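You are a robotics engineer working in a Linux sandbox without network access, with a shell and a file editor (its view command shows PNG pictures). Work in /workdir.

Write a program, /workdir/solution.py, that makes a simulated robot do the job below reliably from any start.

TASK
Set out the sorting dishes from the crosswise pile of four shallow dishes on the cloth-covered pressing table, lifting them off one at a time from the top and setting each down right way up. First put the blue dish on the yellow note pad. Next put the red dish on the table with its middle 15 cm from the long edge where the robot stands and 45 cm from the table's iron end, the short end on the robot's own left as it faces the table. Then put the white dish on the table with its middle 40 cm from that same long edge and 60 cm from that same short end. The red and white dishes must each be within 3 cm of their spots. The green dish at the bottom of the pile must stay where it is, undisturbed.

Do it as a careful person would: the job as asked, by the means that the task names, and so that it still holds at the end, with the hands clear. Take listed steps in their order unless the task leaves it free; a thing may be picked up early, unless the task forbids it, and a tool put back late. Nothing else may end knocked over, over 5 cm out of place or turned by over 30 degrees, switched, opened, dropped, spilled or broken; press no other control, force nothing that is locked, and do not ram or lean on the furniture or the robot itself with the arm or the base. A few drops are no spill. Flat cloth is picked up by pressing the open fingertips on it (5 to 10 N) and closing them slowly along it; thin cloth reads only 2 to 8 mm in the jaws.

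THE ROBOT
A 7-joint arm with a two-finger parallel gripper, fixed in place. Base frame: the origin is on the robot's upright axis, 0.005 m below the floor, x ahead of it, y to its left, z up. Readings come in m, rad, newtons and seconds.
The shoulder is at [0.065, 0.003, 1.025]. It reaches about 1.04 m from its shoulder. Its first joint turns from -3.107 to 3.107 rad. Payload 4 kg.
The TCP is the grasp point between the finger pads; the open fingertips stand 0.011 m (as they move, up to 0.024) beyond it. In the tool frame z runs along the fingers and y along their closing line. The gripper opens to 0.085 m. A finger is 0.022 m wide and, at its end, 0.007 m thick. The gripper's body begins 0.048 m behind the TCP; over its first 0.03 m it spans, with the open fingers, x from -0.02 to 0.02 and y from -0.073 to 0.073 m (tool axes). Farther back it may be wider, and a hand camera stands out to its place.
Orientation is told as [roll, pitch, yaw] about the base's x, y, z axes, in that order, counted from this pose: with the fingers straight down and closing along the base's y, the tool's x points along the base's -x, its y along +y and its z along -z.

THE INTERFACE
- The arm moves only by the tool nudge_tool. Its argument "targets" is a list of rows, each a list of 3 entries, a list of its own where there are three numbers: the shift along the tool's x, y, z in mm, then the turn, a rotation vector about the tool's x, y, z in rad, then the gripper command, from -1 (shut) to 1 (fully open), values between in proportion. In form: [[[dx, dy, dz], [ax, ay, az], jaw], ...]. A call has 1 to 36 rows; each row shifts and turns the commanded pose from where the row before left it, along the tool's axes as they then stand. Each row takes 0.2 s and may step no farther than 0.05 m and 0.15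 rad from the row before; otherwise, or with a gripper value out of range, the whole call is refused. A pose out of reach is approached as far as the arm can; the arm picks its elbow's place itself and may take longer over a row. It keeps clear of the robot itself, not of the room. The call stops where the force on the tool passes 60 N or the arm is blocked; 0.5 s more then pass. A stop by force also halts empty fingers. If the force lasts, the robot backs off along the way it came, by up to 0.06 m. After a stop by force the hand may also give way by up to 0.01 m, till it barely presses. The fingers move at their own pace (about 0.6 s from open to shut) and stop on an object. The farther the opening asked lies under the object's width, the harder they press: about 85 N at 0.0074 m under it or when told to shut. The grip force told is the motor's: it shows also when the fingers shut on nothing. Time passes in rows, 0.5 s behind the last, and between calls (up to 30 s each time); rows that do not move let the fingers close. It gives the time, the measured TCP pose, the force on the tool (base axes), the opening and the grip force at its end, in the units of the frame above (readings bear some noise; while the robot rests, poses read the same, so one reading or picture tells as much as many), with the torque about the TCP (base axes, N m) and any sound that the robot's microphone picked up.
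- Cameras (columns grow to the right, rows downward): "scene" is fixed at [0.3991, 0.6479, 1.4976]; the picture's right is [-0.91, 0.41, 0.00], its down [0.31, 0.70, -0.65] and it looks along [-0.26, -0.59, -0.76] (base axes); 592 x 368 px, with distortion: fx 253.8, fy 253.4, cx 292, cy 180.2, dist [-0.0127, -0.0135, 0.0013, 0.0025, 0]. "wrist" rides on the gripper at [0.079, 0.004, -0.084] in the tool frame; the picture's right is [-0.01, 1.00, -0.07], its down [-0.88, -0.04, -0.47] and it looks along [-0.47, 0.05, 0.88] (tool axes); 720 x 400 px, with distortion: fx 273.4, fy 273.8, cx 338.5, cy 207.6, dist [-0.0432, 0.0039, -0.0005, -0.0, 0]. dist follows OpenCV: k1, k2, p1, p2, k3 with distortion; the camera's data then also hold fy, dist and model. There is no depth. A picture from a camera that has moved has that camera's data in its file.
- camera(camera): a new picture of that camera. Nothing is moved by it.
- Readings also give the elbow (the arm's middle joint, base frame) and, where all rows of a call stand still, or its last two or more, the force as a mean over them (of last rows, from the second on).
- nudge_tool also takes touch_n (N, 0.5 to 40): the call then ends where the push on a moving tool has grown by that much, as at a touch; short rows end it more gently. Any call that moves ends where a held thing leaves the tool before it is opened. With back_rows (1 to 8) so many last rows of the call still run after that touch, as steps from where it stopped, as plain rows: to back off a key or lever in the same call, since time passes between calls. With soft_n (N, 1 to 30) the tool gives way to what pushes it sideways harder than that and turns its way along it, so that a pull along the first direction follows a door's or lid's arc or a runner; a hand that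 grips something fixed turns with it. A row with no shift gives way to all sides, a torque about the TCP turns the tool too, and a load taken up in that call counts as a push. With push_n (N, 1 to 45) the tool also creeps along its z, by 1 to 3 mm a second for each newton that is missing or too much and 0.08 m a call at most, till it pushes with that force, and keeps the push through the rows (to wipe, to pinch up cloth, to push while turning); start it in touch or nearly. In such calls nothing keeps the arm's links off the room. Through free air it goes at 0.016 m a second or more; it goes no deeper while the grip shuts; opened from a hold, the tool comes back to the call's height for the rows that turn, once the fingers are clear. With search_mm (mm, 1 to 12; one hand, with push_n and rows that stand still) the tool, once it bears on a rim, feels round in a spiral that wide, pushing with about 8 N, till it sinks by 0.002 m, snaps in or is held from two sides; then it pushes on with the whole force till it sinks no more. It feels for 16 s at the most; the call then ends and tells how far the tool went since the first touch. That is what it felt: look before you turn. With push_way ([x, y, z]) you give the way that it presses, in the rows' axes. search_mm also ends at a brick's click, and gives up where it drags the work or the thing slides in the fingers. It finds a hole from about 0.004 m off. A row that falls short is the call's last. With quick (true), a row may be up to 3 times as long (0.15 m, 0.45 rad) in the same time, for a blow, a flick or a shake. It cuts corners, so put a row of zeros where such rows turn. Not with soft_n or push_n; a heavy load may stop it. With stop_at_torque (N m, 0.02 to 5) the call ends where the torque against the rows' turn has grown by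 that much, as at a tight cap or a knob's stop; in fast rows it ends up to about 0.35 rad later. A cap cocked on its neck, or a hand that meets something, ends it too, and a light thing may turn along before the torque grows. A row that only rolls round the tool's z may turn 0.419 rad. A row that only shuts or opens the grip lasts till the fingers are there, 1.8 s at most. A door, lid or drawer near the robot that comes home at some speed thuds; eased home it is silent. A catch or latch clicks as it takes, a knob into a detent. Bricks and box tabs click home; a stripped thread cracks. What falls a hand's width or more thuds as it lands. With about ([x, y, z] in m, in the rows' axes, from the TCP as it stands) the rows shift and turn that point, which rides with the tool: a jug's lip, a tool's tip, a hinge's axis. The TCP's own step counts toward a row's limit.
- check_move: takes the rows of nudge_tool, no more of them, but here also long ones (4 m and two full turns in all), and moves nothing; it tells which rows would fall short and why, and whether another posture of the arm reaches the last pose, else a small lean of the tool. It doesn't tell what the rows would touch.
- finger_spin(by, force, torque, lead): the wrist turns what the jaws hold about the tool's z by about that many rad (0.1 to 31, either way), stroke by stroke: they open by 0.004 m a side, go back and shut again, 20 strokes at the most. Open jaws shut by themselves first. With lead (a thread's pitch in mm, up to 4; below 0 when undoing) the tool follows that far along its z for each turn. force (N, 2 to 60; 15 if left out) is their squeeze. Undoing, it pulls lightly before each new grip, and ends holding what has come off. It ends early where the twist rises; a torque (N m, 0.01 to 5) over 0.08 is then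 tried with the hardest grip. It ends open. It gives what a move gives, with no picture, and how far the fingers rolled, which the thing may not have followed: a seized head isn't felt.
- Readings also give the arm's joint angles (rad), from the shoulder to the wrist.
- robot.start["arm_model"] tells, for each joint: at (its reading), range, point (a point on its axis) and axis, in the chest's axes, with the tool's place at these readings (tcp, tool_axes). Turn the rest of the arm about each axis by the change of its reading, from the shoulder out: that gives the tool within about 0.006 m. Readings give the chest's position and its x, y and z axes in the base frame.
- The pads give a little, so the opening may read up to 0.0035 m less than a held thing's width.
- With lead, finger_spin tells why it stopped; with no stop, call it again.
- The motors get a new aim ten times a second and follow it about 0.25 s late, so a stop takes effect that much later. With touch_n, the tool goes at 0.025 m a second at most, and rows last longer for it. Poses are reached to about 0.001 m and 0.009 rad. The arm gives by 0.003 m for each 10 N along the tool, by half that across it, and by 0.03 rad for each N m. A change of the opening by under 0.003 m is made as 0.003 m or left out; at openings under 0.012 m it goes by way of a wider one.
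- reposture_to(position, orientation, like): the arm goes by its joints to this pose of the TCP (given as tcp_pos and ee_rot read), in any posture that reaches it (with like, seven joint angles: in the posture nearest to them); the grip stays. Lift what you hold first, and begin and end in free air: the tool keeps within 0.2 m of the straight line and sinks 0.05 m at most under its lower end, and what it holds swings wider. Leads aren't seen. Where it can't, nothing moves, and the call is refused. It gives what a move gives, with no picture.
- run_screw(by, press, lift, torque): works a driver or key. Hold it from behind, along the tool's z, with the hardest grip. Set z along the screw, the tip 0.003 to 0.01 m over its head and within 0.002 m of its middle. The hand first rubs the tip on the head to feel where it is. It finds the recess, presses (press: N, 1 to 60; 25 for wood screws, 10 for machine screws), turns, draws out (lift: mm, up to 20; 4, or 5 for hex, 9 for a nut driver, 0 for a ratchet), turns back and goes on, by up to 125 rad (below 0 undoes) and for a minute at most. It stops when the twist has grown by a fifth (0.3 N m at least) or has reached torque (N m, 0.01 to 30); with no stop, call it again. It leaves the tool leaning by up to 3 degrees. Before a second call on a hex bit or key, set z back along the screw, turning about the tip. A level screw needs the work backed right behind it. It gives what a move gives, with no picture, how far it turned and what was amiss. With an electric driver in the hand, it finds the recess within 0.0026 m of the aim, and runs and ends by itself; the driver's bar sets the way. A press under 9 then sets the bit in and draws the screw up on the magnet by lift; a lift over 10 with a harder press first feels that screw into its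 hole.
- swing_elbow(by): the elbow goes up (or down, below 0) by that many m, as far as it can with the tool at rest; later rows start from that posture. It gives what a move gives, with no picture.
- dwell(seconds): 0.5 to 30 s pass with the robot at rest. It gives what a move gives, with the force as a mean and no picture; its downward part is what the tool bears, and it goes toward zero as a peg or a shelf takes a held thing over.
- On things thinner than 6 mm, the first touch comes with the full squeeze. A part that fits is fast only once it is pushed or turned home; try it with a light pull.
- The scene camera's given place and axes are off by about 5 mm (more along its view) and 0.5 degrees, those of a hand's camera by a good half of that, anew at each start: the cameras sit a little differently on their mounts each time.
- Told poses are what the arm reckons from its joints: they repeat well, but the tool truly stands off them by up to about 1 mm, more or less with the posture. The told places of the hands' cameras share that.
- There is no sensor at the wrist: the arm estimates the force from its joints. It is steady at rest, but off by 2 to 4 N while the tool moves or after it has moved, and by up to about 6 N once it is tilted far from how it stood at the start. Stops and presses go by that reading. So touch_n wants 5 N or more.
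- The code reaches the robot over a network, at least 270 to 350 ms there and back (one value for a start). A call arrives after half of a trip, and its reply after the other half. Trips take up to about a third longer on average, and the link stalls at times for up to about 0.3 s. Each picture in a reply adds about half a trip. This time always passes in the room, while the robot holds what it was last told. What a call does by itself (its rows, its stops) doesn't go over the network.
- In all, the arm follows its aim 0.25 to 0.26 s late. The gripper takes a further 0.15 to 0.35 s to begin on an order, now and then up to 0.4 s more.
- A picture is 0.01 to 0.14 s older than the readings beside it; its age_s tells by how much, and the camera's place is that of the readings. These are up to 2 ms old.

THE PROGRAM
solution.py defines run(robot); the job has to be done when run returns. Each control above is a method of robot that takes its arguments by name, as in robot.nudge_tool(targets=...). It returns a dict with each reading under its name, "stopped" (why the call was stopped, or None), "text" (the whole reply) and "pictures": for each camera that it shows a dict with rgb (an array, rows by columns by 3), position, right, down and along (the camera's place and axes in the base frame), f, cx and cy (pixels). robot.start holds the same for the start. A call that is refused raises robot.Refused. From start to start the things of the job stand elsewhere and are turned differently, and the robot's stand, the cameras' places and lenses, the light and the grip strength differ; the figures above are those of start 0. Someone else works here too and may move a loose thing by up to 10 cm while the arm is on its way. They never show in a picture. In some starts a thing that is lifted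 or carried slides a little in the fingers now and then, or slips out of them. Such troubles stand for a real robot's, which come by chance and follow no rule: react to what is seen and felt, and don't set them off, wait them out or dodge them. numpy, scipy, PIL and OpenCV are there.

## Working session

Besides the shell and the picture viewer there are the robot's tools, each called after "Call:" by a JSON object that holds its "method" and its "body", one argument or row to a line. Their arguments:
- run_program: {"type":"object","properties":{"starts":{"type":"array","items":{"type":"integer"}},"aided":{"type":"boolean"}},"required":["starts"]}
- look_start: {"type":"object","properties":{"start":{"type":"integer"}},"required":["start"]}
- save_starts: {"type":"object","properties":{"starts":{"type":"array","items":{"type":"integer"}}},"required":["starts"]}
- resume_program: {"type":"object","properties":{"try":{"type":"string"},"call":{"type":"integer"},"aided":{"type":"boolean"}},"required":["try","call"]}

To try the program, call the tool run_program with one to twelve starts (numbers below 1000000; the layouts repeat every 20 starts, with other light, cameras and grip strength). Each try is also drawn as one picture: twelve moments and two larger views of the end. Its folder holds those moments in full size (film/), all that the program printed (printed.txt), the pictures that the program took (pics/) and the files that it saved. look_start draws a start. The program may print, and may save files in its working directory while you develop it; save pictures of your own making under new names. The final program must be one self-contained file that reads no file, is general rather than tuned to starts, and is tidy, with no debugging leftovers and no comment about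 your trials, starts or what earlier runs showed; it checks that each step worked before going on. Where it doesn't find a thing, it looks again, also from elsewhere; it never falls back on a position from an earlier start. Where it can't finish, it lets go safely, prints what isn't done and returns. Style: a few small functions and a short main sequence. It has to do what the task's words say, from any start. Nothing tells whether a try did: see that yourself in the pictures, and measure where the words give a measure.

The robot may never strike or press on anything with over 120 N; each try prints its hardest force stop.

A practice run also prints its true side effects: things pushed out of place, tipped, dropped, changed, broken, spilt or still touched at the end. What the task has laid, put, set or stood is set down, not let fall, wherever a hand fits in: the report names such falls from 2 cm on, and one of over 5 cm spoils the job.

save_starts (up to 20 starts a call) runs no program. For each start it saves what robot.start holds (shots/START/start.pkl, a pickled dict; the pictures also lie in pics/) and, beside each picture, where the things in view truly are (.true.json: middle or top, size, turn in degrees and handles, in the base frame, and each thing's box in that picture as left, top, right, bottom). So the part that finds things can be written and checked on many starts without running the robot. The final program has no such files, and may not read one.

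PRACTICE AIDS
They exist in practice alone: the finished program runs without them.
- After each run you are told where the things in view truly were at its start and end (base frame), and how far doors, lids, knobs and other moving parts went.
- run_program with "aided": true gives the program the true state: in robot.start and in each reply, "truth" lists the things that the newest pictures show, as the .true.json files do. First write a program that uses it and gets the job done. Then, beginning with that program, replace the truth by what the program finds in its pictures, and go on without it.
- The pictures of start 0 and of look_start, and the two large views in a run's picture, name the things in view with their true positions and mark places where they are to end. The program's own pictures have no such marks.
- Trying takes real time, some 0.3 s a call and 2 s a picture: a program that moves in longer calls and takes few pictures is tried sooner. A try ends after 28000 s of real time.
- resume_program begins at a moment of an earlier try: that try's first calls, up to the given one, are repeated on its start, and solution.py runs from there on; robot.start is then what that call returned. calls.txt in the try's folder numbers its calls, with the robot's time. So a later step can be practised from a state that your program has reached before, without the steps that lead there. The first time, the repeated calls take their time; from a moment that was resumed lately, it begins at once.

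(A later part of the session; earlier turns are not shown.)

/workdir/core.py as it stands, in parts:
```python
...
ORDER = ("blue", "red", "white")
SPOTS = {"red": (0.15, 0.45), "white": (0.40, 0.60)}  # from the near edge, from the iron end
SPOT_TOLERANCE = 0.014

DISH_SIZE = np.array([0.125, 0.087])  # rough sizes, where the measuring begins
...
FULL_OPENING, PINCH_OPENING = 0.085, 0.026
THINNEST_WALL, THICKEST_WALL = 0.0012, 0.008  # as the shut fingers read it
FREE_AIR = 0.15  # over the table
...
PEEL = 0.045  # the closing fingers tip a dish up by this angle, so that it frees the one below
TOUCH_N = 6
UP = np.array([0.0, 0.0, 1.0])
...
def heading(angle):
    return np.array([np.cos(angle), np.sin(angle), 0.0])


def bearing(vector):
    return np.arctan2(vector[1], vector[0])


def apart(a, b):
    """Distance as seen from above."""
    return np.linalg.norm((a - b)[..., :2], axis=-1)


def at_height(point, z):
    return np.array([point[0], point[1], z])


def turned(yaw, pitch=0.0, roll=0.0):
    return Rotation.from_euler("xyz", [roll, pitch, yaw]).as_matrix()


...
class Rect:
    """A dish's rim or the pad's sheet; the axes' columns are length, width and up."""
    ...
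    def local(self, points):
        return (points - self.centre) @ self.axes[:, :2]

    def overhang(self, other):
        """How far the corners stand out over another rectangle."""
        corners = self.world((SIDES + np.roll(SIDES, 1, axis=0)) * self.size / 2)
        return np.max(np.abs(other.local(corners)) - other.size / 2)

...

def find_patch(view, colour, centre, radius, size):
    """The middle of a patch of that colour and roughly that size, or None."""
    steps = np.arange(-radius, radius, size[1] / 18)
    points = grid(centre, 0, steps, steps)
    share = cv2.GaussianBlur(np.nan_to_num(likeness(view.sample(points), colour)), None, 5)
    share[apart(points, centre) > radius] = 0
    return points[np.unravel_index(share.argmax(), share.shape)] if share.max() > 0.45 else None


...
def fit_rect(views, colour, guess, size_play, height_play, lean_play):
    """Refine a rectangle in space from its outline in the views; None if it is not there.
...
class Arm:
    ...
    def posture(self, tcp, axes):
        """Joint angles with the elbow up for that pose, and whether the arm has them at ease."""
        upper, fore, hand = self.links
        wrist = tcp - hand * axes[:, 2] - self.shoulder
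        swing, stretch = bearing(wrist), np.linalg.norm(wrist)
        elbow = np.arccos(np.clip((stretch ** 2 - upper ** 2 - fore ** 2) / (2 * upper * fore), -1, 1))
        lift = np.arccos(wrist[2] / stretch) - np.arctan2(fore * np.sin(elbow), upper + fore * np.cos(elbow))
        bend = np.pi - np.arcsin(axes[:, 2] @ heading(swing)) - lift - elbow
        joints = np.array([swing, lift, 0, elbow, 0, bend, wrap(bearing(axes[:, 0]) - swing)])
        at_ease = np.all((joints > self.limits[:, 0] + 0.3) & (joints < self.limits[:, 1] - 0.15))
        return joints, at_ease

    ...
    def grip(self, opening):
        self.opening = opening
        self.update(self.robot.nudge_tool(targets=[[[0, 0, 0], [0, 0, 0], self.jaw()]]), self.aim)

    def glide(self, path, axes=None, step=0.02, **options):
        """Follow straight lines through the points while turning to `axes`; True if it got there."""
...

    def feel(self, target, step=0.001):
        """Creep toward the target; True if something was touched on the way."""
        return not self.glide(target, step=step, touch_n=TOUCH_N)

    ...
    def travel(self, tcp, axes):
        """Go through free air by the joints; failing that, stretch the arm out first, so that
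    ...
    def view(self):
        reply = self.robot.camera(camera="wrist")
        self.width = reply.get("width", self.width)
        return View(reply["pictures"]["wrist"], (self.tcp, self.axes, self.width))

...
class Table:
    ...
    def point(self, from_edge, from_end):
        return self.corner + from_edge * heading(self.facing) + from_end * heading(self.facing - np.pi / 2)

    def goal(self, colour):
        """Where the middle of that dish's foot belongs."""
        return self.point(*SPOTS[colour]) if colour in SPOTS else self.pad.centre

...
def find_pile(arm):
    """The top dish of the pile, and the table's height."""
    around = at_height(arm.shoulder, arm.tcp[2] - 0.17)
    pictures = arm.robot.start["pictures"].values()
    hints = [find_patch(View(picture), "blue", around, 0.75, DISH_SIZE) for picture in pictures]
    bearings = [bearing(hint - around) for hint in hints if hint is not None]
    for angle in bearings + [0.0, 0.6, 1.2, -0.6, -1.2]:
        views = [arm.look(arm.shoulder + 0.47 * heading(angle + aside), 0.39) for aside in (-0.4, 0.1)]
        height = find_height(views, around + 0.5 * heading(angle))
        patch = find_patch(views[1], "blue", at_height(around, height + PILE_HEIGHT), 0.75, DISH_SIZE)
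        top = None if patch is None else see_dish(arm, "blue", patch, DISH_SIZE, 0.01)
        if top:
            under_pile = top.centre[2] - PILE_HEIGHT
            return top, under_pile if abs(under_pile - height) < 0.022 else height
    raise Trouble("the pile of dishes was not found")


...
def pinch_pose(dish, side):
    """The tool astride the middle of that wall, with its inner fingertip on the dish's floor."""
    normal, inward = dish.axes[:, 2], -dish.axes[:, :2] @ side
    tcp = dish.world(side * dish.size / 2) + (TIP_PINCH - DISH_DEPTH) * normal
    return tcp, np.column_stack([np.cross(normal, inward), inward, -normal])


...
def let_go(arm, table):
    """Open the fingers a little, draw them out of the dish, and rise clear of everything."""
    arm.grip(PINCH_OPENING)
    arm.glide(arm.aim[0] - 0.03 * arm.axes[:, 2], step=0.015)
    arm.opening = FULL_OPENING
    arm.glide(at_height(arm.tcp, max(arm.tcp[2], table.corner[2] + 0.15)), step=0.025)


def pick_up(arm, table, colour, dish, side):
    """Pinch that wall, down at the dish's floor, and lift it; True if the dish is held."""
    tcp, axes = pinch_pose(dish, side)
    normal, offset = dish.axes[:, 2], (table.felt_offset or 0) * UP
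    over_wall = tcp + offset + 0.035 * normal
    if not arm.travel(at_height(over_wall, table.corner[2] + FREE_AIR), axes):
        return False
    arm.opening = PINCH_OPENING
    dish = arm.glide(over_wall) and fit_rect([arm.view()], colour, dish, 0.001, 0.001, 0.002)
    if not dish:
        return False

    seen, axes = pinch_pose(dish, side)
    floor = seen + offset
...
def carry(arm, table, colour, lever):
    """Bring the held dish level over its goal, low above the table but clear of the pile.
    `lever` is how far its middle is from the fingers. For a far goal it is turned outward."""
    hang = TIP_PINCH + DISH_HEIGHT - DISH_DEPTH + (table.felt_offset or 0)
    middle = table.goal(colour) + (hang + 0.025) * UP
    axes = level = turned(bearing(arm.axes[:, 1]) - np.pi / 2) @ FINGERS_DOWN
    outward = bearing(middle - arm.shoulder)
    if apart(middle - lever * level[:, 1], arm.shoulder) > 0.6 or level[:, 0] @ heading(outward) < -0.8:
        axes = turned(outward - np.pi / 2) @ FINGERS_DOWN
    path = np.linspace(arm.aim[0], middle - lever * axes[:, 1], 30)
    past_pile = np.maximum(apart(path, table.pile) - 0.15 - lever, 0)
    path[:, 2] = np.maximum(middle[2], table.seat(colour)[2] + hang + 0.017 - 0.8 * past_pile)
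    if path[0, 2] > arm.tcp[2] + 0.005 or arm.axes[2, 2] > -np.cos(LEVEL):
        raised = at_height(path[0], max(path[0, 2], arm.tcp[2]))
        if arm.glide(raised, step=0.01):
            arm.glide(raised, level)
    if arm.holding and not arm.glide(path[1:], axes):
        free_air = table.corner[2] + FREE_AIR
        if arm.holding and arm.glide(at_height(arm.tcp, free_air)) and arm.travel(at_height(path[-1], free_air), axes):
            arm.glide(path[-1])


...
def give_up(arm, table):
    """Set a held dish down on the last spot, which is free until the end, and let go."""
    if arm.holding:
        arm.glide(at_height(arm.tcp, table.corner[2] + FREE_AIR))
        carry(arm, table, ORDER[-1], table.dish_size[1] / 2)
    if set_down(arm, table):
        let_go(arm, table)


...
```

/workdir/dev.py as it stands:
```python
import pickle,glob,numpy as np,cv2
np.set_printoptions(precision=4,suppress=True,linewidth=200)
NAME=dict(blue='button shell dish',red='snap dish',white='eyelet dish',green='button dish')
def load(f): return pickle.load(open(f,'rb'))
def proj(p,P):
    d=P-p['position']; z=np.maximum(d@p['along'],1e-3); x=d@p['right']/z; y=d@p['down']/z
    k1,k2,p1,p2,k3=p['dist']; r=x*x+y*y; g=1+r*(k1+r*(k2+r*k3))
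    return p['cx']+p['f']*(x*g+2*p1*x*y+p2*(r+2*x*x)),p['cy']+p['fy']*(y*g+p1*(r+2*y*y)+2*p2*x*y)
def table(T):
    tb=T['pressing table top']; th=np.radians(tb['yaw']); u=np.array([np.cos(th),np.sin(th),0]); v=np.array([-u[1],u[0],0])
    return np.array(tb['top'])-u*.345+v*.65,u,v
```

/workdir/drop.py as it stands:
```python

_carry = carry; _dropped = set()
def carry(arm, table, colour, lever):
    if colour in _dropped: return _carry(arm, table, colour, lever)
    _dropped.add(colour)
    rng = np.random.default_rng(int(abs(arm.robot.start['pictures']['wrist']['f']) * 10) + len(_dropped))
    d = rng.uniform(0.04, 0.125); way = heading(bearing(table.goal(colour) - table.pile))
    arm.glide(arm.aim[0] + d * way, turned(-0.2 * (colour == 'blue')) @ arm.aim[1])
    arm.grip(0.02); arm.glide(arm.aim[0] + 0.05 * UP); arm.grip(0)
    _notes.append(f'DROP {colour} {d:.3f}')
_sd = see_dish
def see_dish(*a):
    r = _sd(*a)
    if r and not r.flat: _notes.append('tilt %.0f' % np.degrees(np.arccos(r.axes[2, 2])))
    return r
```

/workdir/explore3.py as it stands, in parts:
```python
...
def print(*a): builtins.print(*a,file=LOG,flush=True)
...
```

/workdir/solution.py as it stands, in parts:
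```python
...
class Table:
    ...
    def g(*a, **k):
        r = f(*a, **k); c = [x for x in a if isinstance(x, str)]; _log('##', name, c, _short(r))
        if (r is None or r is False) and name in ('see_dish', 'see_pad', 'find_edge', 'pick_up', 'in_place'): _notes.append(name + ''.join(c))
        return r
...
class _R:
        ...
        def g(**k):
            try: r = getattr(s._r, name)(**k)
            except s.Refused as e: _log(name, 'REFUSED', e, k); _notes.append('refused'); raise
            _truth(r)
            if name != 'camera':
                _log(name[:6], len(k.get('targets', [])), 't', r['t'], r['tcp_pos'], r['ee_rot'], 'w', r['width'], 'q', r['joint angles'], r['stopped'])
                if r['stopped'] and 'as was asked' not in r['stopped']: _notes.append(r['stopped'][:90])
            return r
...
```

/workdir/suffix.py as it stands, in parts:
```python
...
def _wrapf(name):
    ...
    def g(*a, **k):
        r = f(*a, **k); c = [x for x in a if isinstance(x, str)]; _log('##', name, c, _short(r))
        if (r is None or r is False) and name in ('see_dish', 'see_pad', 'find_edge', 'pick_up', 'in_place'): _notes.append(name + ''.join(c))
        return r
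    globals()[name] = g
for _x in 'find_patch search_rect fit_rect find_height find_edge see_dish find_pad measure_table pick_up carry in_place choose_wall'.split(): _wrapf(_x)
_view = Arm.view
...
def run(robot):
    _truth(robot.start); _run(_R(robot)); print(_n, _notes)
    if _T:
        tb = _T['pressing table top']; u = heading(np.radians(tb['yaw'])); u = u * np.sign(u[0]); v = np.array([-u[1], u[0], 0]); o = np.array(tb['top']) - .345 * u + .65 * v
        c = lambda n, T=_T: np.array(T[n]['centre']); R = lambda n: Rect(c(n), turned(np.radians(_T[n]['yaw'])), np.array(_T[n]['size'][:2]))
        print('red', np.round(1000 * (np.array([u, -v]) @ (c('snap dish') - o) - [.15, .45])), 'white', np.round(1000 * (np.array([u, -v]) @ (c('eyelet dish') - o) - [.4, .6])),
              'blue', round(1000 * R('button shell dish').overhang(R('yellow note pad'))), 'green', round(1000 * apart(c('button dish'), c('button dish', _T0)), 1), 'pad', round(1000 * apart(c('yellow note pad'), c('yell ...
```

```bash
cd /workdir && cat > padshift.py <<'E'

_mt = measure_table
def measure_table(arm):
    table = _mt(arm); rng = np.random.default_rng(int(abs(arm.robot.start['pictures']['wrist']['f']) * 10))
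    while True:
        c = table.pad.centre + 0.1 * heading(rng.uniform(0, 7)); d = c - table.corner
        if d @ heading(table.facing) > 0.1 and d @ heading(table.facing - np.pi / 2) < 1.2 and apart(c, table.pile) > 0.2 and abs(table.pad.local(c)[1]) > 0.08 and apart(c, arm.shoulder) < 0.69: break
    table.pad.centre = c; return table
_sd2 = see_dish
def see_dish(*a):
    r = _sd2(*a)
    if r and not r.flat: _notes.append('tilt %.0f' % np.degrees(np.arccos(r.axes[2, 2])))
    return r
E
sed -i "s/print(_n, _notes)/print(_n, _notes.count('refused'), [x[:45] for x in _notes if x != 'refused'])/; s/, tb.get('size'))/)/" suffix.py; cat core.py suffix.py padshift.py > solution.py
```

```text
(no output)
```

Call:
{"method": "run_program", "body": {
  "starts": [60,62,64,70],
  "aided": true
}}

```text
start 60: the program ran to its end; ended at 251 s after 123 calls; force stops 0; side effects: none; picture: runs/020_start60/film.png
truly, at the start (base frame, m): button shell dish middle [0.397, 0.313, 0.999], turned 141.0 degrees; yellow note pad middle [0.734, 0.03, 0.954], turned 52.0 degrees; snap dish middle [0.397, 0.313, 0.985], turned 51.0 degrees; pressing table top top [0.415, 0.524, 0.95], turned 51.0 degrees; eyelet dish middle [0.397, 0.313, 0.971], turned 141.0 degrees; pearl button middle [0.356, 0.295, 0.956], turned 51.0 degrees; button dish middle [0.397, 0.313, 0.957], turned 51.0 degrees
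truly, at the end (base frame, m): button shell dish middle [0.746, 0.039, 0.966], turned 94.0 degrees; yellow note pad middle [0.734, 0.03, 0.954], turned 52.0 degrees; snap dish middle [0.133, 0.5, 0.957], turned 50.0 degrees; pressing table top top [0.415, 0.524, 0.95], turned 51.0 degrees; eyelet dish middle [0.411, 0.598, 0.957], turned 150.0 degrees; pearl button middle [0.356, 0.295, 0.956], turned 51.0 degrees; pearl button middle [0.381, 0.326, 0.956], turned 51.0 degrees; pearl button middle [0.407, 0.357, 0.956], turned 51.0 degrees; button dish middle [0.397, 0.313, 0.957], turned 51.0 degrees; pearl button middle [0.387, 0.269, 0.956], turned 51.0 degrees; pearl button middle [0.412, 0.3, 0.956], turned 51.0 degrees; pearl button middle [0.437, 0.331, 0.956], turned 51.0 degrees
truly, parts that move: table iron steam key slides from 0 (shut) to 4 (open) mm: -0 at the start, -0 to -0 on the way, -0 at the end
The blue, red and white dishes are in their places.
[37] 0 []
red [-1. -4.] white [-0.  0.] blue -28 green 0.0 pad 0

start 62: the program ran to its end; ended at 261 s after 128 calls; force stops 0; side effects: none; picture: runs/020_start62/film.png
truly, at the start (base frame, m): button shell dish middle [0.398, 0.246, 1.0], turned 129.0 degrees; yellow note pad middle [0.622, 0.081, 0.956], turned 118.0 degrees; snap dish middle [0.398, 0.246, 0.986], turned 39.0 degrees; pressing table top top [0.459, 0.449, 0.952], turned 39.0 degrees; eyelet dish middle [0.398, 0.246, 0.972], turned 129.0 degrees; button dish middle [0.398, 0.246, 0.959], turned 39.0 degrees
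truly, at the end (base frame, m): button shell dish middle [0.614, 0.094, 0.966], turned 97.0 degrees; yellow note pad middle [0.622, 0.081, 0.956], turned 118.0 degrees; snap dish middle [0.181, 0.478, 0.959], turned 39.0 degrees; pressing table top top [0.459, 0.449, 0.952], turned 39.0 degrees; eyelet dish middle [0.466, 0.518, 0.959], turned 142.0 degrees; pearl button middle [0.354, 0.236, 0.957], turned 39.0 degrees; pearl button middle [0.385, 0.261, 0.957], turned 39.0 degrees; pearl button middle [0.417, 0.286, 0.957], turned 39.0 degrees; button dish middle [0.398, 0.246, 0.959], turned 39.0 degrees; pearl button middle [0.379, 0.205, 0.957], turned 39.0 degrees; pearl button middle [0.41, 0.23, 0.957], turned 39.0 degrees; pearl button middle [0.442, 0.255, 0.957], turned 39.0 degrees
truly, parts that move: table iron steam key slides from 0 (shut) to 4 (open) mm: -0 at the start, -0 to -0 on the way, -0 at the end
The blue, red and white dishes are in their places.
[39] 0 []
red [-3.  3.] white [-6.  1.] blue -37 green 0.0 pad 0

start 64: the program ran to its end; ended at 310 s after 143 calls; force stops 0; side effects: none; picture: runs/020_start64/film.png
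truly, at the start (base frame, m): button shell dish middle [0.373, 0.232, 1.0], turned 130.0 degrees; yellow note pad middle [0.732, 0.065, 0.954], turned -31.0 degrees; snap dish middle [0.373, 0.232, 0.986], turned 40.0 degrees; pressing table top top [0.431, 0.436, 0.95], turned 40.0 degrees; eyelet dish middle [0.373, 0.232, 0.972], turned 130.0 degrees; button dish middle [0.373, 0.232, 0.957], turned 40.0 degrees
truly, at the end (base frame, m): button shell dish middle [0.745, 0.056, 0.966], turned 95.0 degrees; yellow note pad middle [0.732, 0.065, 0.954], turned -31.0 degrees; snap dish middle [0.154, 0.464, 0.957], turned 40.0 degrees; pressing table top top [0.431, 0.436, 0.95], turned 40.0 degrees; eyelet dish middle [0.442, 0.507, 0.957], turned 130.0 degrees; pearl button middle [0.329, 0.222, 0.956], turned 40.0 degrees; pearl button middle [0.36, 0.248, 0.956], turned 40.0 degrees; pearl button middle [0.391, 0.273, 0.956], turned 40.0 degrees; button dish middle [0.373, 0.232, 0.957], turned 40.0 degrees; pearl button middle [0.355, 0.191, 0.956], turned 40.0 degrees; pearl button middle [0.385, 0.217, 0.956], turned 40.0 degrees; pearl button middle [0.416, 0.242, 0.956], turned 40.0 degrees
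The blue, red and white dishes are in their places.
[40] 0 ['stopped in row 12: the held thing left the to']
red [1. 0.] white [-1.  3.] blue -32 green 0.0 pad 0

start 70: the program ran to its end; ended at 272 s after 142 calls; force stops 0; side effects: none; picture: runs/020_start70/film.png
truly, at the start (base frame, m): button shell dish middle [0.303, 0.303, 1.004], turned 142.0 degrees; yellow note pad middle [0.556, 0.118, 0.957], turned -27.0 degrees; snap dish middle [0.303, 0.303, 0.989], turned 52.0 degrees; pressing table top top [0.318, 0.515, 0.953], turned 52.0 degrees; eyelet dish middle [0.303, 0.303, 0.975], turned 142.0 degrees; button dish middle [0.303, 0.303, 0.96], turned 52.0 degrees
truly, at the end (base frame, m): button shell dish middle [0.566, 0.112, 0.968], turned 142.0 degrees; yellow note pad middle [0.556, 0.118, 0.957], turned -27.0 degrees; snap dish middle [0.043, 0.478, 0.96], turned 51.0 degrees; pressing table top top [0.318, 0.515, 0.953], turned 52.0 degrees; eyelet dish middle [0.316, 0.581, 0.96], turned 142.0 degrees; pearl button middle [0.263, 0.284, 0.958], turned 52.0 degrees; pearl button middle [0.288, 0.316, 0.958], turned 52.0 degrees; pearl button middle [0.313, 0.347, 0.958], turned 52.0 degrees; button dish middle [0.303, 0.303, 0.96], turned 52.0 degrees; pearl button middle [0.294, 0.26, 0.958], turned 52.0 degrees; pearl button middle [0.319, 0.291, 0.958], turned 52.0 degrees; pearl button middle [0.344, 0.323, 0.958], turned 52.0 degrees
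The blue, red and white dishes are in their places.
[37] 15 []
red [-3.  6.] white [-4.  8.] blue -42 green 0.0 pad 0
```

```bash
cd /workdir && python - <<'E'
s=open('core.py').read()
def rep(a,b):
    global s
    assert s.count(a)==1,(s.count(a),a)
    s=s.replace(a,b)
rep('''def find_patch(view, colour, centre, radius, size):
    """The middle of a patch of that colour and roughly that size, or None."""
    steps = np.arange(-radius, radius, size[1] / 18)
''','''def find_patch(view, colour, centre, radius):
    """The middle of a patch of that colour, roughly as large as a dish, or None."""
    steps = np.arange(-radius, radius, DISH_SIZE[1] / 18)
''')
rep('around, 0.75, DISH_SIZE)','around, 0.75)')
rep('PILE_HEIGHT), 0.75, DISH_SIZE)','PILE_HEIGHT), 0.75)')
rep('''    if arm.holding and not arm.glide(path[1:], axes):
        free_air = table.corner[2] + FREE_AIR
        if arm.holding and arm.glide(at_height(arm.tcp, free_air)) and arm.travel(at_height(path[-1], free_air), axes):
            arm.glide(path[-1])
''','''    blocked = arm.holding and not arm.glide(path[1:], axes) and arm.holding
    if blocked and arm.glide(table.above(arm.tcp)) and arm.travel(table.above(path[-1]), axes):
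        arm.glide(path[-1])
''')
rep('''    def goal(self, colour):''','''    def above(self, point):
        """The place in free air over that point."""
        return at_height(point, max(point[2], self.corner[2] + FREE_AIR))

    def goal(self, colour):''')
rep('arm.glide(at_height(arm.tcp, max(arm.tcp[2], table.corner[2] + 0.15)), step=0.025)','arm.glide(table.above(arm.tcp), step=0.025)')
rep('at_height(over_wall, table.corner[2] + FREE_AIR)','table.above(over_wall)')
rep('arm.glide(at_height(arm.tcp, table.corner[2] + FREE_AIR))','arm.glide(table.above(arm.tcp))')
rep('''    def feel(self, target, step=0.001):''','''    def feel(self, target):''')
rep('self.glide(target, step=step, touch_n=TOUCH_N)','self.glide(target, step=0.001, touch_n=TOUCH_N)')
open('core.py','w').write(s)
E
awk 'length>108{print FILENAME": "FNR": "length}' core.py; python -m pyflakes core.py 2>&1 | head; sed -n '/^# -* handling/,$p' core.py; cp core.py solution.py
cat > goals.py <<'E'
import json,glob,numpy as np
from dev import table
G={}
for i in range(20):
    f=glob.glob(f'/workdir/shots/{i}/pics/*scene*.true.json')[0]
    T=json.load(open(f)); T=T['things'] if isinstance(T,dict) else T; T={t['name']:t for t in T}
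    o,u,v=table(T); G[i]=dict(red=(o+.15*u-.45*v)[:2],white=(o+.4*u-.6*v)[:2],T=T)
if __name__=='__main__':
    import sys
    from core import Rect,turned
    for line in sys.stdin:
        s,bx,by,byaw,rx,ry,wx,wy,gx,gy=map(float,line.split()); g=G[int(s)%20]; T=g['T']; p=T['yellow note pad']; d=T['button shell dish']
        B=Rect(np.array([bx,by,0])/1000,turned(np.radians(byaw)),np.array(d['size'][:2])); P=Rect(np.array(p['centre']),turned(np.radians(p['yaw'])),np.array(p['size'][:2]))
        print(int(s),'blue inside pad by %.0f mm, red off %.0f, white off %.0f, green moved %.0f'%(-1000*B.overhang(P),np.hypot(*([rx,ry]-1000*g['red'])),np.hypot(*([wx,wy]-1000*g['white'])),np.hypot(*([gx,gy]-1000*np.array(d['centre'][:2])))))
E
```

```text
core.py: 331: 109
python3.13: No module named pyflakes
# ---------------------------------------------------------------- handling the dishes

def pinch_pose(dish, side):
    """The tool astride the middle of that wall, with its inner fingertip on the dish's floor."""
    normal, inward = dish.axes[:, 2], -dish.axes[:, :2] @ side
    tcp = dish.world(side * dish.size / 2) + (TIP_PINCH - DISH_DEPTH) * normal
    return tcp, np.column_stack([np.cross(normal, inward), inward, -normal])


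def choose_wall(arm, table, colour, dish, misses):
    """Best is a long wall on the robot's side that leaves the outer finger and the camera
    clear of the table and the pile. After a miss, the next best has its turn."""
    def cost(side):
        tcp, axes = pinch_pose(dish, side)
        joints, at_ease = arm.posture(tcp, axes)
        tip, lens = tcp + axes @ [0, -0.02, TIP_PINCH], tcp + axes @ arm.lens
        in_pile = min(table.seat(colour)[2] - tip[2], 0.1 - apart(tip, table.pile))
        in_table = table.corner[2] - min(tip[2], lens[2] - 0.06)
        beyond_reach = apart(tcp, arm.within_reach(tcp, axes))
        return (10 * (not at_ease) + 300 * max(in_pile, in_table, beyond_reach) + abs(side[0])
                + 0.5 * (joints[1] < 0) + apart(tcp, arm.shoulder))

    best, second = sorted(SIDES, key=cost)[:2]
    return second if misses % 2 and cost(second) < 4 else best


def let_go(arm, table):
    """Open the fingers a little, draw them out of the dish, and rise clear of everything."""
    arm.grip(PINCH_OPENING)
    arm.glide(arm.aim[0] - 0.03 * arm.axes[:, 2], step=0.015)
    arm.opening = FULL_OPENING
    arm.glide(table.above(arm.tcp), step=0.025)


def pick_up(arm, table, colour, dish, side):
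    """Pinch that wall, down at the dish's floor, and lift it; True if the dish is held."""
    tcp, axes = pinch_pose(dish, side)
    normal, offset = dish.axes[:, 2], (table.felt_offset or 0) * UP
    over_wall = tcp + offset + 0.035 * normal
    if not arm.travel(table.above(over_wall), axes):
        return False
    arm.opening = PINCH_OPENING
    dish = arm.glide(over_wall) and fit_rect([arm.view()], colour, dish, 0.001, 0.001, 0.002)
    if not dish:
        return False

    seen, axes = pinch_pose(dish, side)
    floor = seen + offset
    doubt = 0.013 if table.felt_offset is None else 0.004
    if not arm.glide(floor + 0.018 * normal, axes, step=0.01):
        return False
    touched = arm.feel(floor - doubt * dish.flat * normal)
    if touched:
        early = (arm.tcp - floor) @ normal
        if early > max(doubt, 0.007):
            return False
        floor = floor + early * normal
    arm.glide(floor + 0.0015 * normal, axes @ turned(0, 0, -PEEL))
    arm.grip(0)
    if not arm.holding or arm.width > THICKEST_WALL:
        return False
    if touched and table.felt_offset is None:
        table.felt_offset = floor[2] - seen[2]
    arm.glide(arm.aim[0] + 0.016 * UP, step=0.006)
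    return arm.holding


def carry(arm, table, colour, lever):
    """Bring the held dish level over its goal, low above the table but clear of the pile.
    `lever` is how far its middle is from the fingers. For a far goal it is turned outward."""
    hang = TIP_PINCH + DISH_HEIGHT - DISH_DEPTH + (table.felt_offset or 0)
    middle = table.goal(colour) + (hang + 0.025) * UP
    axes = level = turned(bearing(arm.axes[:, 1]) - np.pi / 2) @ FINGERS_DOWN
    outward = bearing(middle - arm.shoulder)
    if apart(middle - lever * level[:, 1], arm.shoulder) > 0.6 or level[:, 0] @ heading(outward) < -0.8:
        axes = turned(outward - np.pi / 2) @ FINGERS_DOWN
    path = np.linspace(arm.aim[0], middle - lever * axes[:, 1], 30)
    past_pile = np.maximum(apart(path, table.pile) - 0.15 - lever, 0)
    path[:, 2] = np.maximum(middle[2], table.seat(colour)[2] + hang + 0.017 - 0.8 * past_pile)
    if path[0, 2] > arm.tcp[2] + 0.005 or arm.axes[2, 2] > -np.cos(LEVEL):
        raised = at_height(path[0], max(path[0, 2], arm.tcp[2]))
        if arm.glide(raised, step=0.01):
            arm.glide(raised, level)
    blocked = arm.holding and not arm.glide(path[1:], axes) and arm.holding
    if blocked and arm.glide(table.above(arm.tcp)) and arm.travel(table.above(path[-1]), axes):
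        arm.glide(path[-1])


def set_down(arm, table):
    """Lower a held dish until it bears on something; False if it still hangs in the air.
    A touch well over the table is tried twice."""
    lowest = at_height(arm.aim[0], table.corner[2] + (table.felt_offset or 0) + TIP_PINCH - 0.012)
    touched = arm.holding and arm.feel(lowest)
    if touched and arm.holding and arm.tcp[2] > lowest[2] + 0.028:
        arm.glide(arm.tcp + 0.003 * UP)
        touched = arm.feel(lowest)
    return touched or not arm.holding


def give_up(arm, table):
    """Set a held dish down on the last spot, which is free until the end, and let go."""
    if arm.holding:
        arm.glide(table.above(arm.tcp))
        carry(arm, table, ORDER[-1], table.dish_size[1] / 2)
    if set_down(arm, table):
        let_go(arm, table)


def in_place(arm, table, colour, dish):
    """Whether the dish lies flat at its spot, or wholly on the pad as that lies now."""
    if colour in SPOTS:
        there = apart(dish.centre, table.goal(colour)) < SPOT_TOLERANCE
    else:
        table.pad = find_pad(arm, table)
        there = dish.overhang(table.pad) < 0.003
    return there and dish.flat and abs(dish.centre[2] - DISH_HEIGHT - table.goal(colour)[2]) < 0.012


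def set_out(arm, table, colour, near):
    """Move a dish, whose foot is about at `near`, until it has been set down and is seen in its place."""
    misses, slipped = 0, False
    for _ in range(8):
        dish = find_dish(arm, table, colour, near + DISH_HEIGHT * UP)
        near = dish.centre - DISH_HEIGHT * UP
        if dish.flat and abs(near[2] - table.seat(colour)[2]) < DISH_HEIGHT / 3:
            table.pile = at_height(near, table.corner[2])
        elif not slipped and in_place(arm, table, colour, dish):
            return
        side = choose_wall(arm, table, colour, dish, misses)
        if pick_up(arm, table, colour, dish, side):
            lever = np.abs(side) @ dish.size / 2
            carry(arm, table, colour, lever)
            if not set_down(arm, table):
                raise Trouble(f"nothing bore the {colour} dish at its place")
            near = at_height(arm.tcp + lever * arm.axes[:, 1], table.goal(colour)[2])
            misses, slipped = 0, not arm.holding
        else:
            misses += 1
        let_go(arm, table)
    raise Trouble(f"the {colour} dish could not be brought to its place")


def run(robot):
    arm, table, done = Arm(robot), None, []
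    try:
        table = measure_table(arm)
        for colour in ORDER:
            set_out(arm, table, colour, table.seat(colour))
            done.append(colour)
        for colour in ORDER[:-1]:
            done.remove(colour)
            set_out(arm, table, colour, table.goal(colour))
            done.append(colour)
        print("The blue, red and white dishes are in their places.")
    except (Trouble, robot.Refused) as trouble:
        if arm.opening < FULL_OPENING:
            give_up(arm, table)
        print(f"Stopped: {trouble}. Not done: {', '.join(c for c in ORDER if c not in done)}.")
```

```bash
cd /workdir && python - <<'E'
s=open('core.py').read()
def rep(a,b):
    global s
    assert s.count(a)==1,(s.count(a),a)
    s=s.replace(a,b)
a=s.index('def pick_up('); b=s.index('def carry(')
s=s[:a]+'''def line_up(arm, table, colour, dish, side):
    """Bring the fingers over that wall. Gives the dish as seen from there, or None if it has gone."""
    tcp, axes = pinch_pose(dish, side)
    over_wall = tcp + (table.felt_offset or 0) * UP + 0.035 * dish.axes[:, 2]
    if not arm.travel(table.above(over_wall), axes):
        return None
    arm.opening = PINCH_OPENING
    return fit_rect([arm.view()], colour, dish, 0.001, 0.001, 0.002) if arm.glide(over_wall) else None


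def pick_up(arm, table, dish, side):
    """Feel for the dish's floor, pinch that wall and lift it; True if the dish is held."""
    seen, axes = pinch_pose(dish, side)
    normal, floor = dish.axes[:, 2], seen + (table.felt_offset or 0) * UP
    doubt = 0.016 if table.felt_offset is None else 0.004
    if not arm.glide(floor + 0.018 * normal, axes, step=0.01):
        return False
    touched = arm.feel(floor - doubt * dish.flat * normal)
    early = (arm.tcp - floor) @ normal
    if early > max(doubt, 0.007):
        return False
    floor = floor + early * normal
    arm.glide(floor + 0.0015 * normal, axes @ turned(0, 0, -PEEL))
    arm.grip(0)
    if not arm.holding or arm.width > THICKEST_WALL:
        return False
    if touched and table.felt_offset is None:
        table.felt_offset = floor[2] - seen[2]
    arm.glide(arm.aim[0] + 0.016 * UP, step=0.006)
    return arm.holding


'''+s[b:]
rep('''        if pick_up(arm, table, colour, dish, side):''','''        dish = line_up(arm, table, colour, dish, side)
        if dish and pick_up(arm, table, dish, side):''')
rep('''        lift = np.arccos(wrist[2] / stretch) - np.arctan2(fore * np.sin(elbow), upper + fore * np.cos(elbow))''',
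'''        lift = np.arccos(wrist[2] / stretch) - bearing(upper * heading(0) + fore * heading(elbow))''')
rep('''    blocked = arm.holding and not arm.glide(path[1:], axes) and arm.holding
    if blocked and arm.glide(table.above(arm.tcp)) and arm.travel(table.above(path[-1]), axes):
        arm.glide(path[-1])''','''    if arm.holding and arm.glide(path[1:], axes):
        return
    if arm.holding and arm.glide(table.above(arm.tcp)) and arm.travel(table.above(path[-1]), axes):
        arm.glide(path[-1])''')
rep('''        for colour in ORDER[:-1]:
''','''        for colour in ORDER[:-1]:  # see that the earlier ones are still in place
''')
open('core.py','w').write(s)
E
sed -i "s/measure_table pick_up/measure_table line_up pick_up/; s/'pick_up', 'in_place'/'pick_up', 'line_up', 'in_place'/" suffix.py; cat core.py suffix.py drop.py > solution.py; python -c "import core"
```

```text
(no output)
```

Call:
{"method": "run_program", "body": {
  "starts": [28,90],
  "aided": true
}}

```text
start 28: the program ran to its end; ended at 352 s after 168 calls; force stops 0; side effects: none; picture: runs/021_start28/film.png
truly, at the start (base frame, m): button shell dish middle [0.356, 0.257, 0.99], turned 133.0 degrees; yellow note pad middle [0.685, 0.027, 0.947], turned -124.0 degrees; snap dish middle [0.356, 0.257, 0.977], turned 43.0 degrees; pressing table top top [0.403, 0.464, 0.943], turned 43.0 degrees; eyelet dish middle [0.356, 0.257, 0.963], turned 133.0 degrees; button dish middle [0.356, 0.257, 0.95], turned 43.0 degrees; pencil middle [0.575, 0.323, 0.946], turned 43.0 degrees
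truly, at the end (base frame, m): button shell dish middle [0.677, 0.021, 0.957], turned -88.0 degrees; yellow note pad middle [0.685, 0.027, 0.947], turned -124.0 degrees; snap dish middle [0.119, 0.47, 0.95], turned 44.0 degrees; pressing table top top [0.403, 0.464, 0.943], turned 43.0 degrees; eyelet dish middle [0.405, 0.535, 0.95], turned 133.0 degrees; pearl button middle [0.342, 0.271, 0.948], turned 43.0 degrees; pearl button middle [0.313, 0.244, 0.948], turned 43.0 degrees; pearl button middle [0.372, 0.298, 0.948], turned 43.0 degrees; button dish middle [0.356, 0.257, 0.95], turned 43.0 degrees; pearl button middle [0.369, 0.242, 0.948], turned 43.0 degrees; pearl button middle [0.34, 0.215, 0.948], turned 43.0 degrees; pearl button middle [0.399, 0.269, 0.948], turned 43.0 degrees
The blue, red and white dishes are in their places.
[41] 4 ['DROP blue 0.084', 'tilt 20', 'DROP red 0.054', 'tilt 15', 'DROP white 0.056']
red [-9.  2.] white [-5. -1.] blue -20 green 0.0 pad 0

start 90: the program ran to its end; ended at 481 s after 243 calls; force stops 0; side effects: none; picture: runs/021_start90/film.png
truly, at the start (base frame, m): button shell dish middle [0.303, 0.303, 1.004], turned 142.0 degrees; yellow note pad middle [0.556, 0.118, 0.957], turned -27.0 degrees; snap dish middle [0.303, 0.303, 0.989], turned 52.0 degrees; pressing table top top [0.318, 0.515, 0.953], turned 52.0 degrees; eyelet dish middle [0.303, 0.303, 0.975], turned 142.0 degrees; button dish middle [0.303, 0.303, 0.96], turned 52.0 degrees
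truly, at the end (base frame, m): button shell dish middle [0.568, 0.114, 0.968], turned 141.0 degrees; yellow note pad middle [0.556, 0.118, 0.957], turned -27.0 degrees; snap dish middle [0.044, 0.485, 0.96], turned 51.0 degrees; pressing table top top [0.318, 0.515, 0.953], turned 52.0 degrees; eyelet dish middle [0.317, 0.586, 0.96], turned 141.0 degrees; pearl button middle [0.263, 0.284, 0.958], turned 52.0 degrees; pearl button middle [0.288, 0.316, 0.958], turned 52.0 degrees; pearl button middle [0.313, 0.347, 0.958], turned 52.0 degrees; button dish middle [0.303, 0.303, 0.96], turned 52.0 degrees; pearl button middle [0.294, 0.26, 0.958], turned 52.0 degrees; pearl button middle [0.319, 0.291, 0.958], turned 52.0 degrees; pearl button middle [0.344, 0.322, 0.958], turned 52.0 degrees
truly, parts that move: table iron steam key slides from 0 (shut) to 4 (open) mm: -0 at the start, -0 to -0 on the way, -0 at the end
The blue, red and white dishes are in their places.
[53] 11 ['DROP blue 0.075', 'tilt 22', 'DROP red 0.047', 'pick_up', 'stopped in row 11: the held thing left the to', 'stopped in row 1: the held thing left the too', 'stopped in row 1: the held thing left the too', 'DROP white 0.112', 'tilt 10']
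red [3. 3.] white [0. 6.] blue -40 green 0.0 pad 0
```

```bash
cd /workdir && sed -n "/choose_wall \['red/,/choose_wall \['white/p" runs/021_start90/log.txt | grep -v "^view\|search_rect\|^repost\|fit_rect" | sed 's/ q \[[^]]*\]//' | cut -c1-118 | sed -n '14,82p'
```

```text
nudge_ 1 t 164.5 [0.2318, 0.363, 1.0758] [0.04, 0.004, -2.265] w 0.026 None
nudge_ 2 t 165.7 [0.2306, 0.363, 1.1066] [0.04, 0.005, -2.265] w 0.026 None
nudge_ 1 t 167.4 [0.2306, 0.3628, 1.1076] [0.04, 0.004, -2.265] w 0.0852 None
## see_dish ['red'] Rect [0.2547 0.339  0.9992] yaw 50.4 tilt 0.0 [0.1232 0.0943]
## choose_wall ['red'] [0. 1.]
nudge_ 4 t 176.2 [0.2185, 0.3693, 1.0425] [0.002, -0.005, -2.261] w 0.0264 None
## line_up ['red'] Rect [0.2566 0.3394 0.9988] yaw 50.1 tilt 0.0 [0.1232 0.0937]
nudge_ 2 t 178.0 [0.2208, 0.3691, 1.0251] [0.002, -0.003, -2.269] w 0.0264 None
nudge_ 23 t 183.4 [0.2206, 0.3692, 1.0022] [0.002, -0.003, -2.269] w 0.0264 None
nudge_ 1 t 184.4 [0.2206, 0.3692, 1.0027] [0.04, 0.0, -2.269] w 0.0264 None
nudge_ 1 t 185.8 [0.2206, 0.3689, 1.0028] [0.04, 0.0, -2.269] w 0.0 None
## pick_up [] False
nudge_ 1 t 187.2 [0.2206, 0.3689, 1.0028] [0.04, 0.0, -2.269] w 0.026 None
nudge_ 2 t 188.4 [0.2193, 0.3697, 1.033] [0.04, 0.002, -2.269] w 0.026 None
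nudge_ 3 t 190.3 [0.2192, 0.3694, 1.1077] [0.047, -0.002, -2.269] w 0.0852 None
## see_dish ['red'] Rect [0.2117 0.3792 0.9698] yaw 51.7 tilt 0.0 [0.1231 0.0942]
## choose_wall ['red'] [1. 0.]
nudge_ 5 t 203.7 [0.25, 0.4278, 1.0125] [0.0, 0.0, 2.473] w 0.0257 None
## line_up ['red'] Rect [0.2082 0.3751 0.9702] yaw 51.7 tilt 0.0 [0.1235 0.0942]
nudge_ 2 t 205.6 [0.2468, 0.4229, 0.9969] [0.0, 0.0, 2.473] w 0.0257 None
nudge_ 23 t 211.0 [0.247, 0.4236, 0.9796] [0.0, 0.0, 2.473] w 0.0257 stopped in row 23: the force on the tool changed 
nudge_ 1 t 212.0 [0.2455, 0.4237, 0.9811] [0.043, -0.002, 2.473] w 0.0257 None
nudge_ 1 t 213.4 [0.2457, 0.4233, 0.9808] [0.042, -0.002, 2.473] w 0.0027 None
nudge_ 3 t 215.0 [0.246, 0.4235, 0.9969] [0.042, -0.002, 2.473] w 0.0027 None
## pick_up [] True
nudge_ 3 t 216.4 [0.246, 0.4236, 1.0254] [0.047, 0.002, 2.473] w 0.0027 None
nudge_ 1 t 217.5 [0.2457, 0.4232, 1.0253] [0.002, 0.002, 2.471] w 0.0027 None
nudge_ 11 t 220.7 [0.0801, 0.5307, 1.0046] [0.003, 0.003, 2.473] w 0.0 stopped in row 11: the held thing left the tool
## carry ['red'] None
nudge_ 1 t 222.2 [0.0802, 0.5306, 1.0046] [0.003, 0.003, 2.471] w 0.026 None
nudge_ 2 t 223.4 [0.0803, 0.5307, 1.0353] [0.002, 0.002, 2.471] w 0.026 None
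nudge_ 3 t 225.4 [0.0805, 0.5306, 1.108] [0.0, 0.002, 2.471] w 0.0852 None
nudge_ 5 t 235.3 [-0.0042, 0.4385, 1.1257] [0.002, 0.063, -1.428] w 0.0852 None
## see_dish ['red'] Rect [0.0709 0.4691 0.9689] yaw 51.9 tilt 0.0 [0.1234 0.0941]
## choose_wall ['red'] [ 0. -1.]
nudge_ 5 t 248.6 [0.1082, 0.4402, 1.012] [-0.002, 0.001, 0.902] w 0.026 None
## line_up ['red'] Rect [0.0656 0.4682 0.9688] yaw 51.8 tilt 0.0 [0.1234 0.0941]
nudge_ 2 t 250.3 [0.1025, 0.4394, 0.9944] [-0.002, 0.001, 0.902] w 0.026 None
nudge_ 23 t 255.2 [0.1032, 0.4394, 0.9795] [0.0, 0.001, 0.902] w 0.026 stopped in row 20: the force on the tool change
nudge_ 1 t 256.2 [0.1023, 0.4394, 0.9807] [0.044, -0.003, 0.903] w 0.026 None
nudge_ 1 t 257.9 [0.1025, 0.4393, 0.9808] [0.041, -0.005, 0.902] w 0.0032 None
nudge_ 3 t 259.3 [0.1022, 0.4385, 0.9969] [0.041, -0.005, 0.902] w 0.0032 None
## pick_up [] True
nudge_ 3 t 260.7 [0.1019, 0.4386, 1.0253] [0.044, -0.005, 0.902] w 0.0 None
nudge_ 1 t 261.4 [0.1021, 0.4385, 1.0251] [0.032, 0.0, 0.902] w 0.0 stopped in row 1: the held thing left the tool; th
## carry ['red'] None
nudge_ 1 t 262.8 [0.1022, 0.4383, 1.0248] [0.03, 0.0, 0.903] w 0.026 None
nudge_ 2 t 264.0 [0.1032, 0.4378, 1.0555] [0.031, -0.002, 0.902] w 0.026 None
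nudge_ 3 t 265.9 [0.1029, 0.4376, 1.1088] [0.031, -0.003, 0.904] w 0.0852 None
## see_dish ['red'] Rect [0.0767 0.4639 0.9699] yaw 51.9 tilt 0.0 [0.1232 0.0938]
## choose_wall ['red'] [ 0. -1.]
nudge_ 5 t 288.3 [0.1134, 0.4351, 1.013] [-0.002, 0.003, 0.906] w 0.0257 None
## line_up ['red'] Rect [0.0714 0.4624 0.9698] yaw 51.8 tilt 0.0 [0.1232 0.0936]
nudge_ 2 t 290.1 [0.1082, 0.4336, 0.9958] [-0.002, 0.003, 0.906] w 0.0257 None
nudge_ 23 t 295.2 [0.1077, 0.4338, 0.9795] [0.004, 0.002, 0.906] w 0.0257 stopped in row 22: the force on the tool cha
nudge_ 1 t 296.3 [0.1087, 0.4328, 0.9809] [0.042, -0.003, 0.899] w 0.0257 None
nudge_ 1 t 297.7 [0.1091, 0.4339, 0.9811] [0.04, -0.004, 0.899] w 0.0032 None
nudge_ 3 t 299.1 [0.1091, 0.4327, 0.9976] [0.042, -0.003, 0.899] w 0.0048 None
## pick_up [] True
nudge_ 3 t 300.0 [0.1089, 0.4331, 1.0047] [0.042, -0.005, 0.899] w 0.0 stopped in row 1: the held thing left the tool;
## carry ['red'] None
nudge_ 1 t 301.6 [0.1089, 0.4331, 1.0048] [0.042, -0.003, 0.899] w 0.026 None
nudge_ 3 t 303.0 [0.1096, 0.4322, 1.0351] [0.042, -0.003, 0.899] w 0.026 None
nudge_ 3 t 305.0 [0.1098, 0.4317, 1.1082] [0.044, -0.005, 0.899] w 0.0852 None
## see_dish ['red'] Rect [0.0758 0.4636 0.9697] yaw 51.2 tilt 0.0 [0.1233 0.0937]
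## choose_wall ['red'] [ 0. -1.]
nudge_ 5 t 326.9 [0.1125, 0.4346, 1.013] [0.002, 0.002, 0.89] w 0.0257 None
## line_up ['red'] Rect [0.0706 0.4623 0.9696] yaw 51.1 tilt 0.0 [0.1233 0.0935]
nudge_ 2 t 328.7 [0.107, 0.433, 0.9956] [0.0, 0.002, 0.89] w 0.0257 None
```

```bash
cd /workdir && sed -i 's/    for _ in range(8):/    for _ in range(ATTEMPTS):/; s/^SPOT_TOLERANCE = 0.014/SPOT_TOLERANCE = 0.014\nATTEMPTS = 14  # for each dish/' core.py && grep -n ATTEMPTS core.py && cp core.py solution.py && python -c "import solution"
```

```text
17:ATTEMPTS = 14  # for each dish
658:    for _ in range(ATTEMPTS):
```

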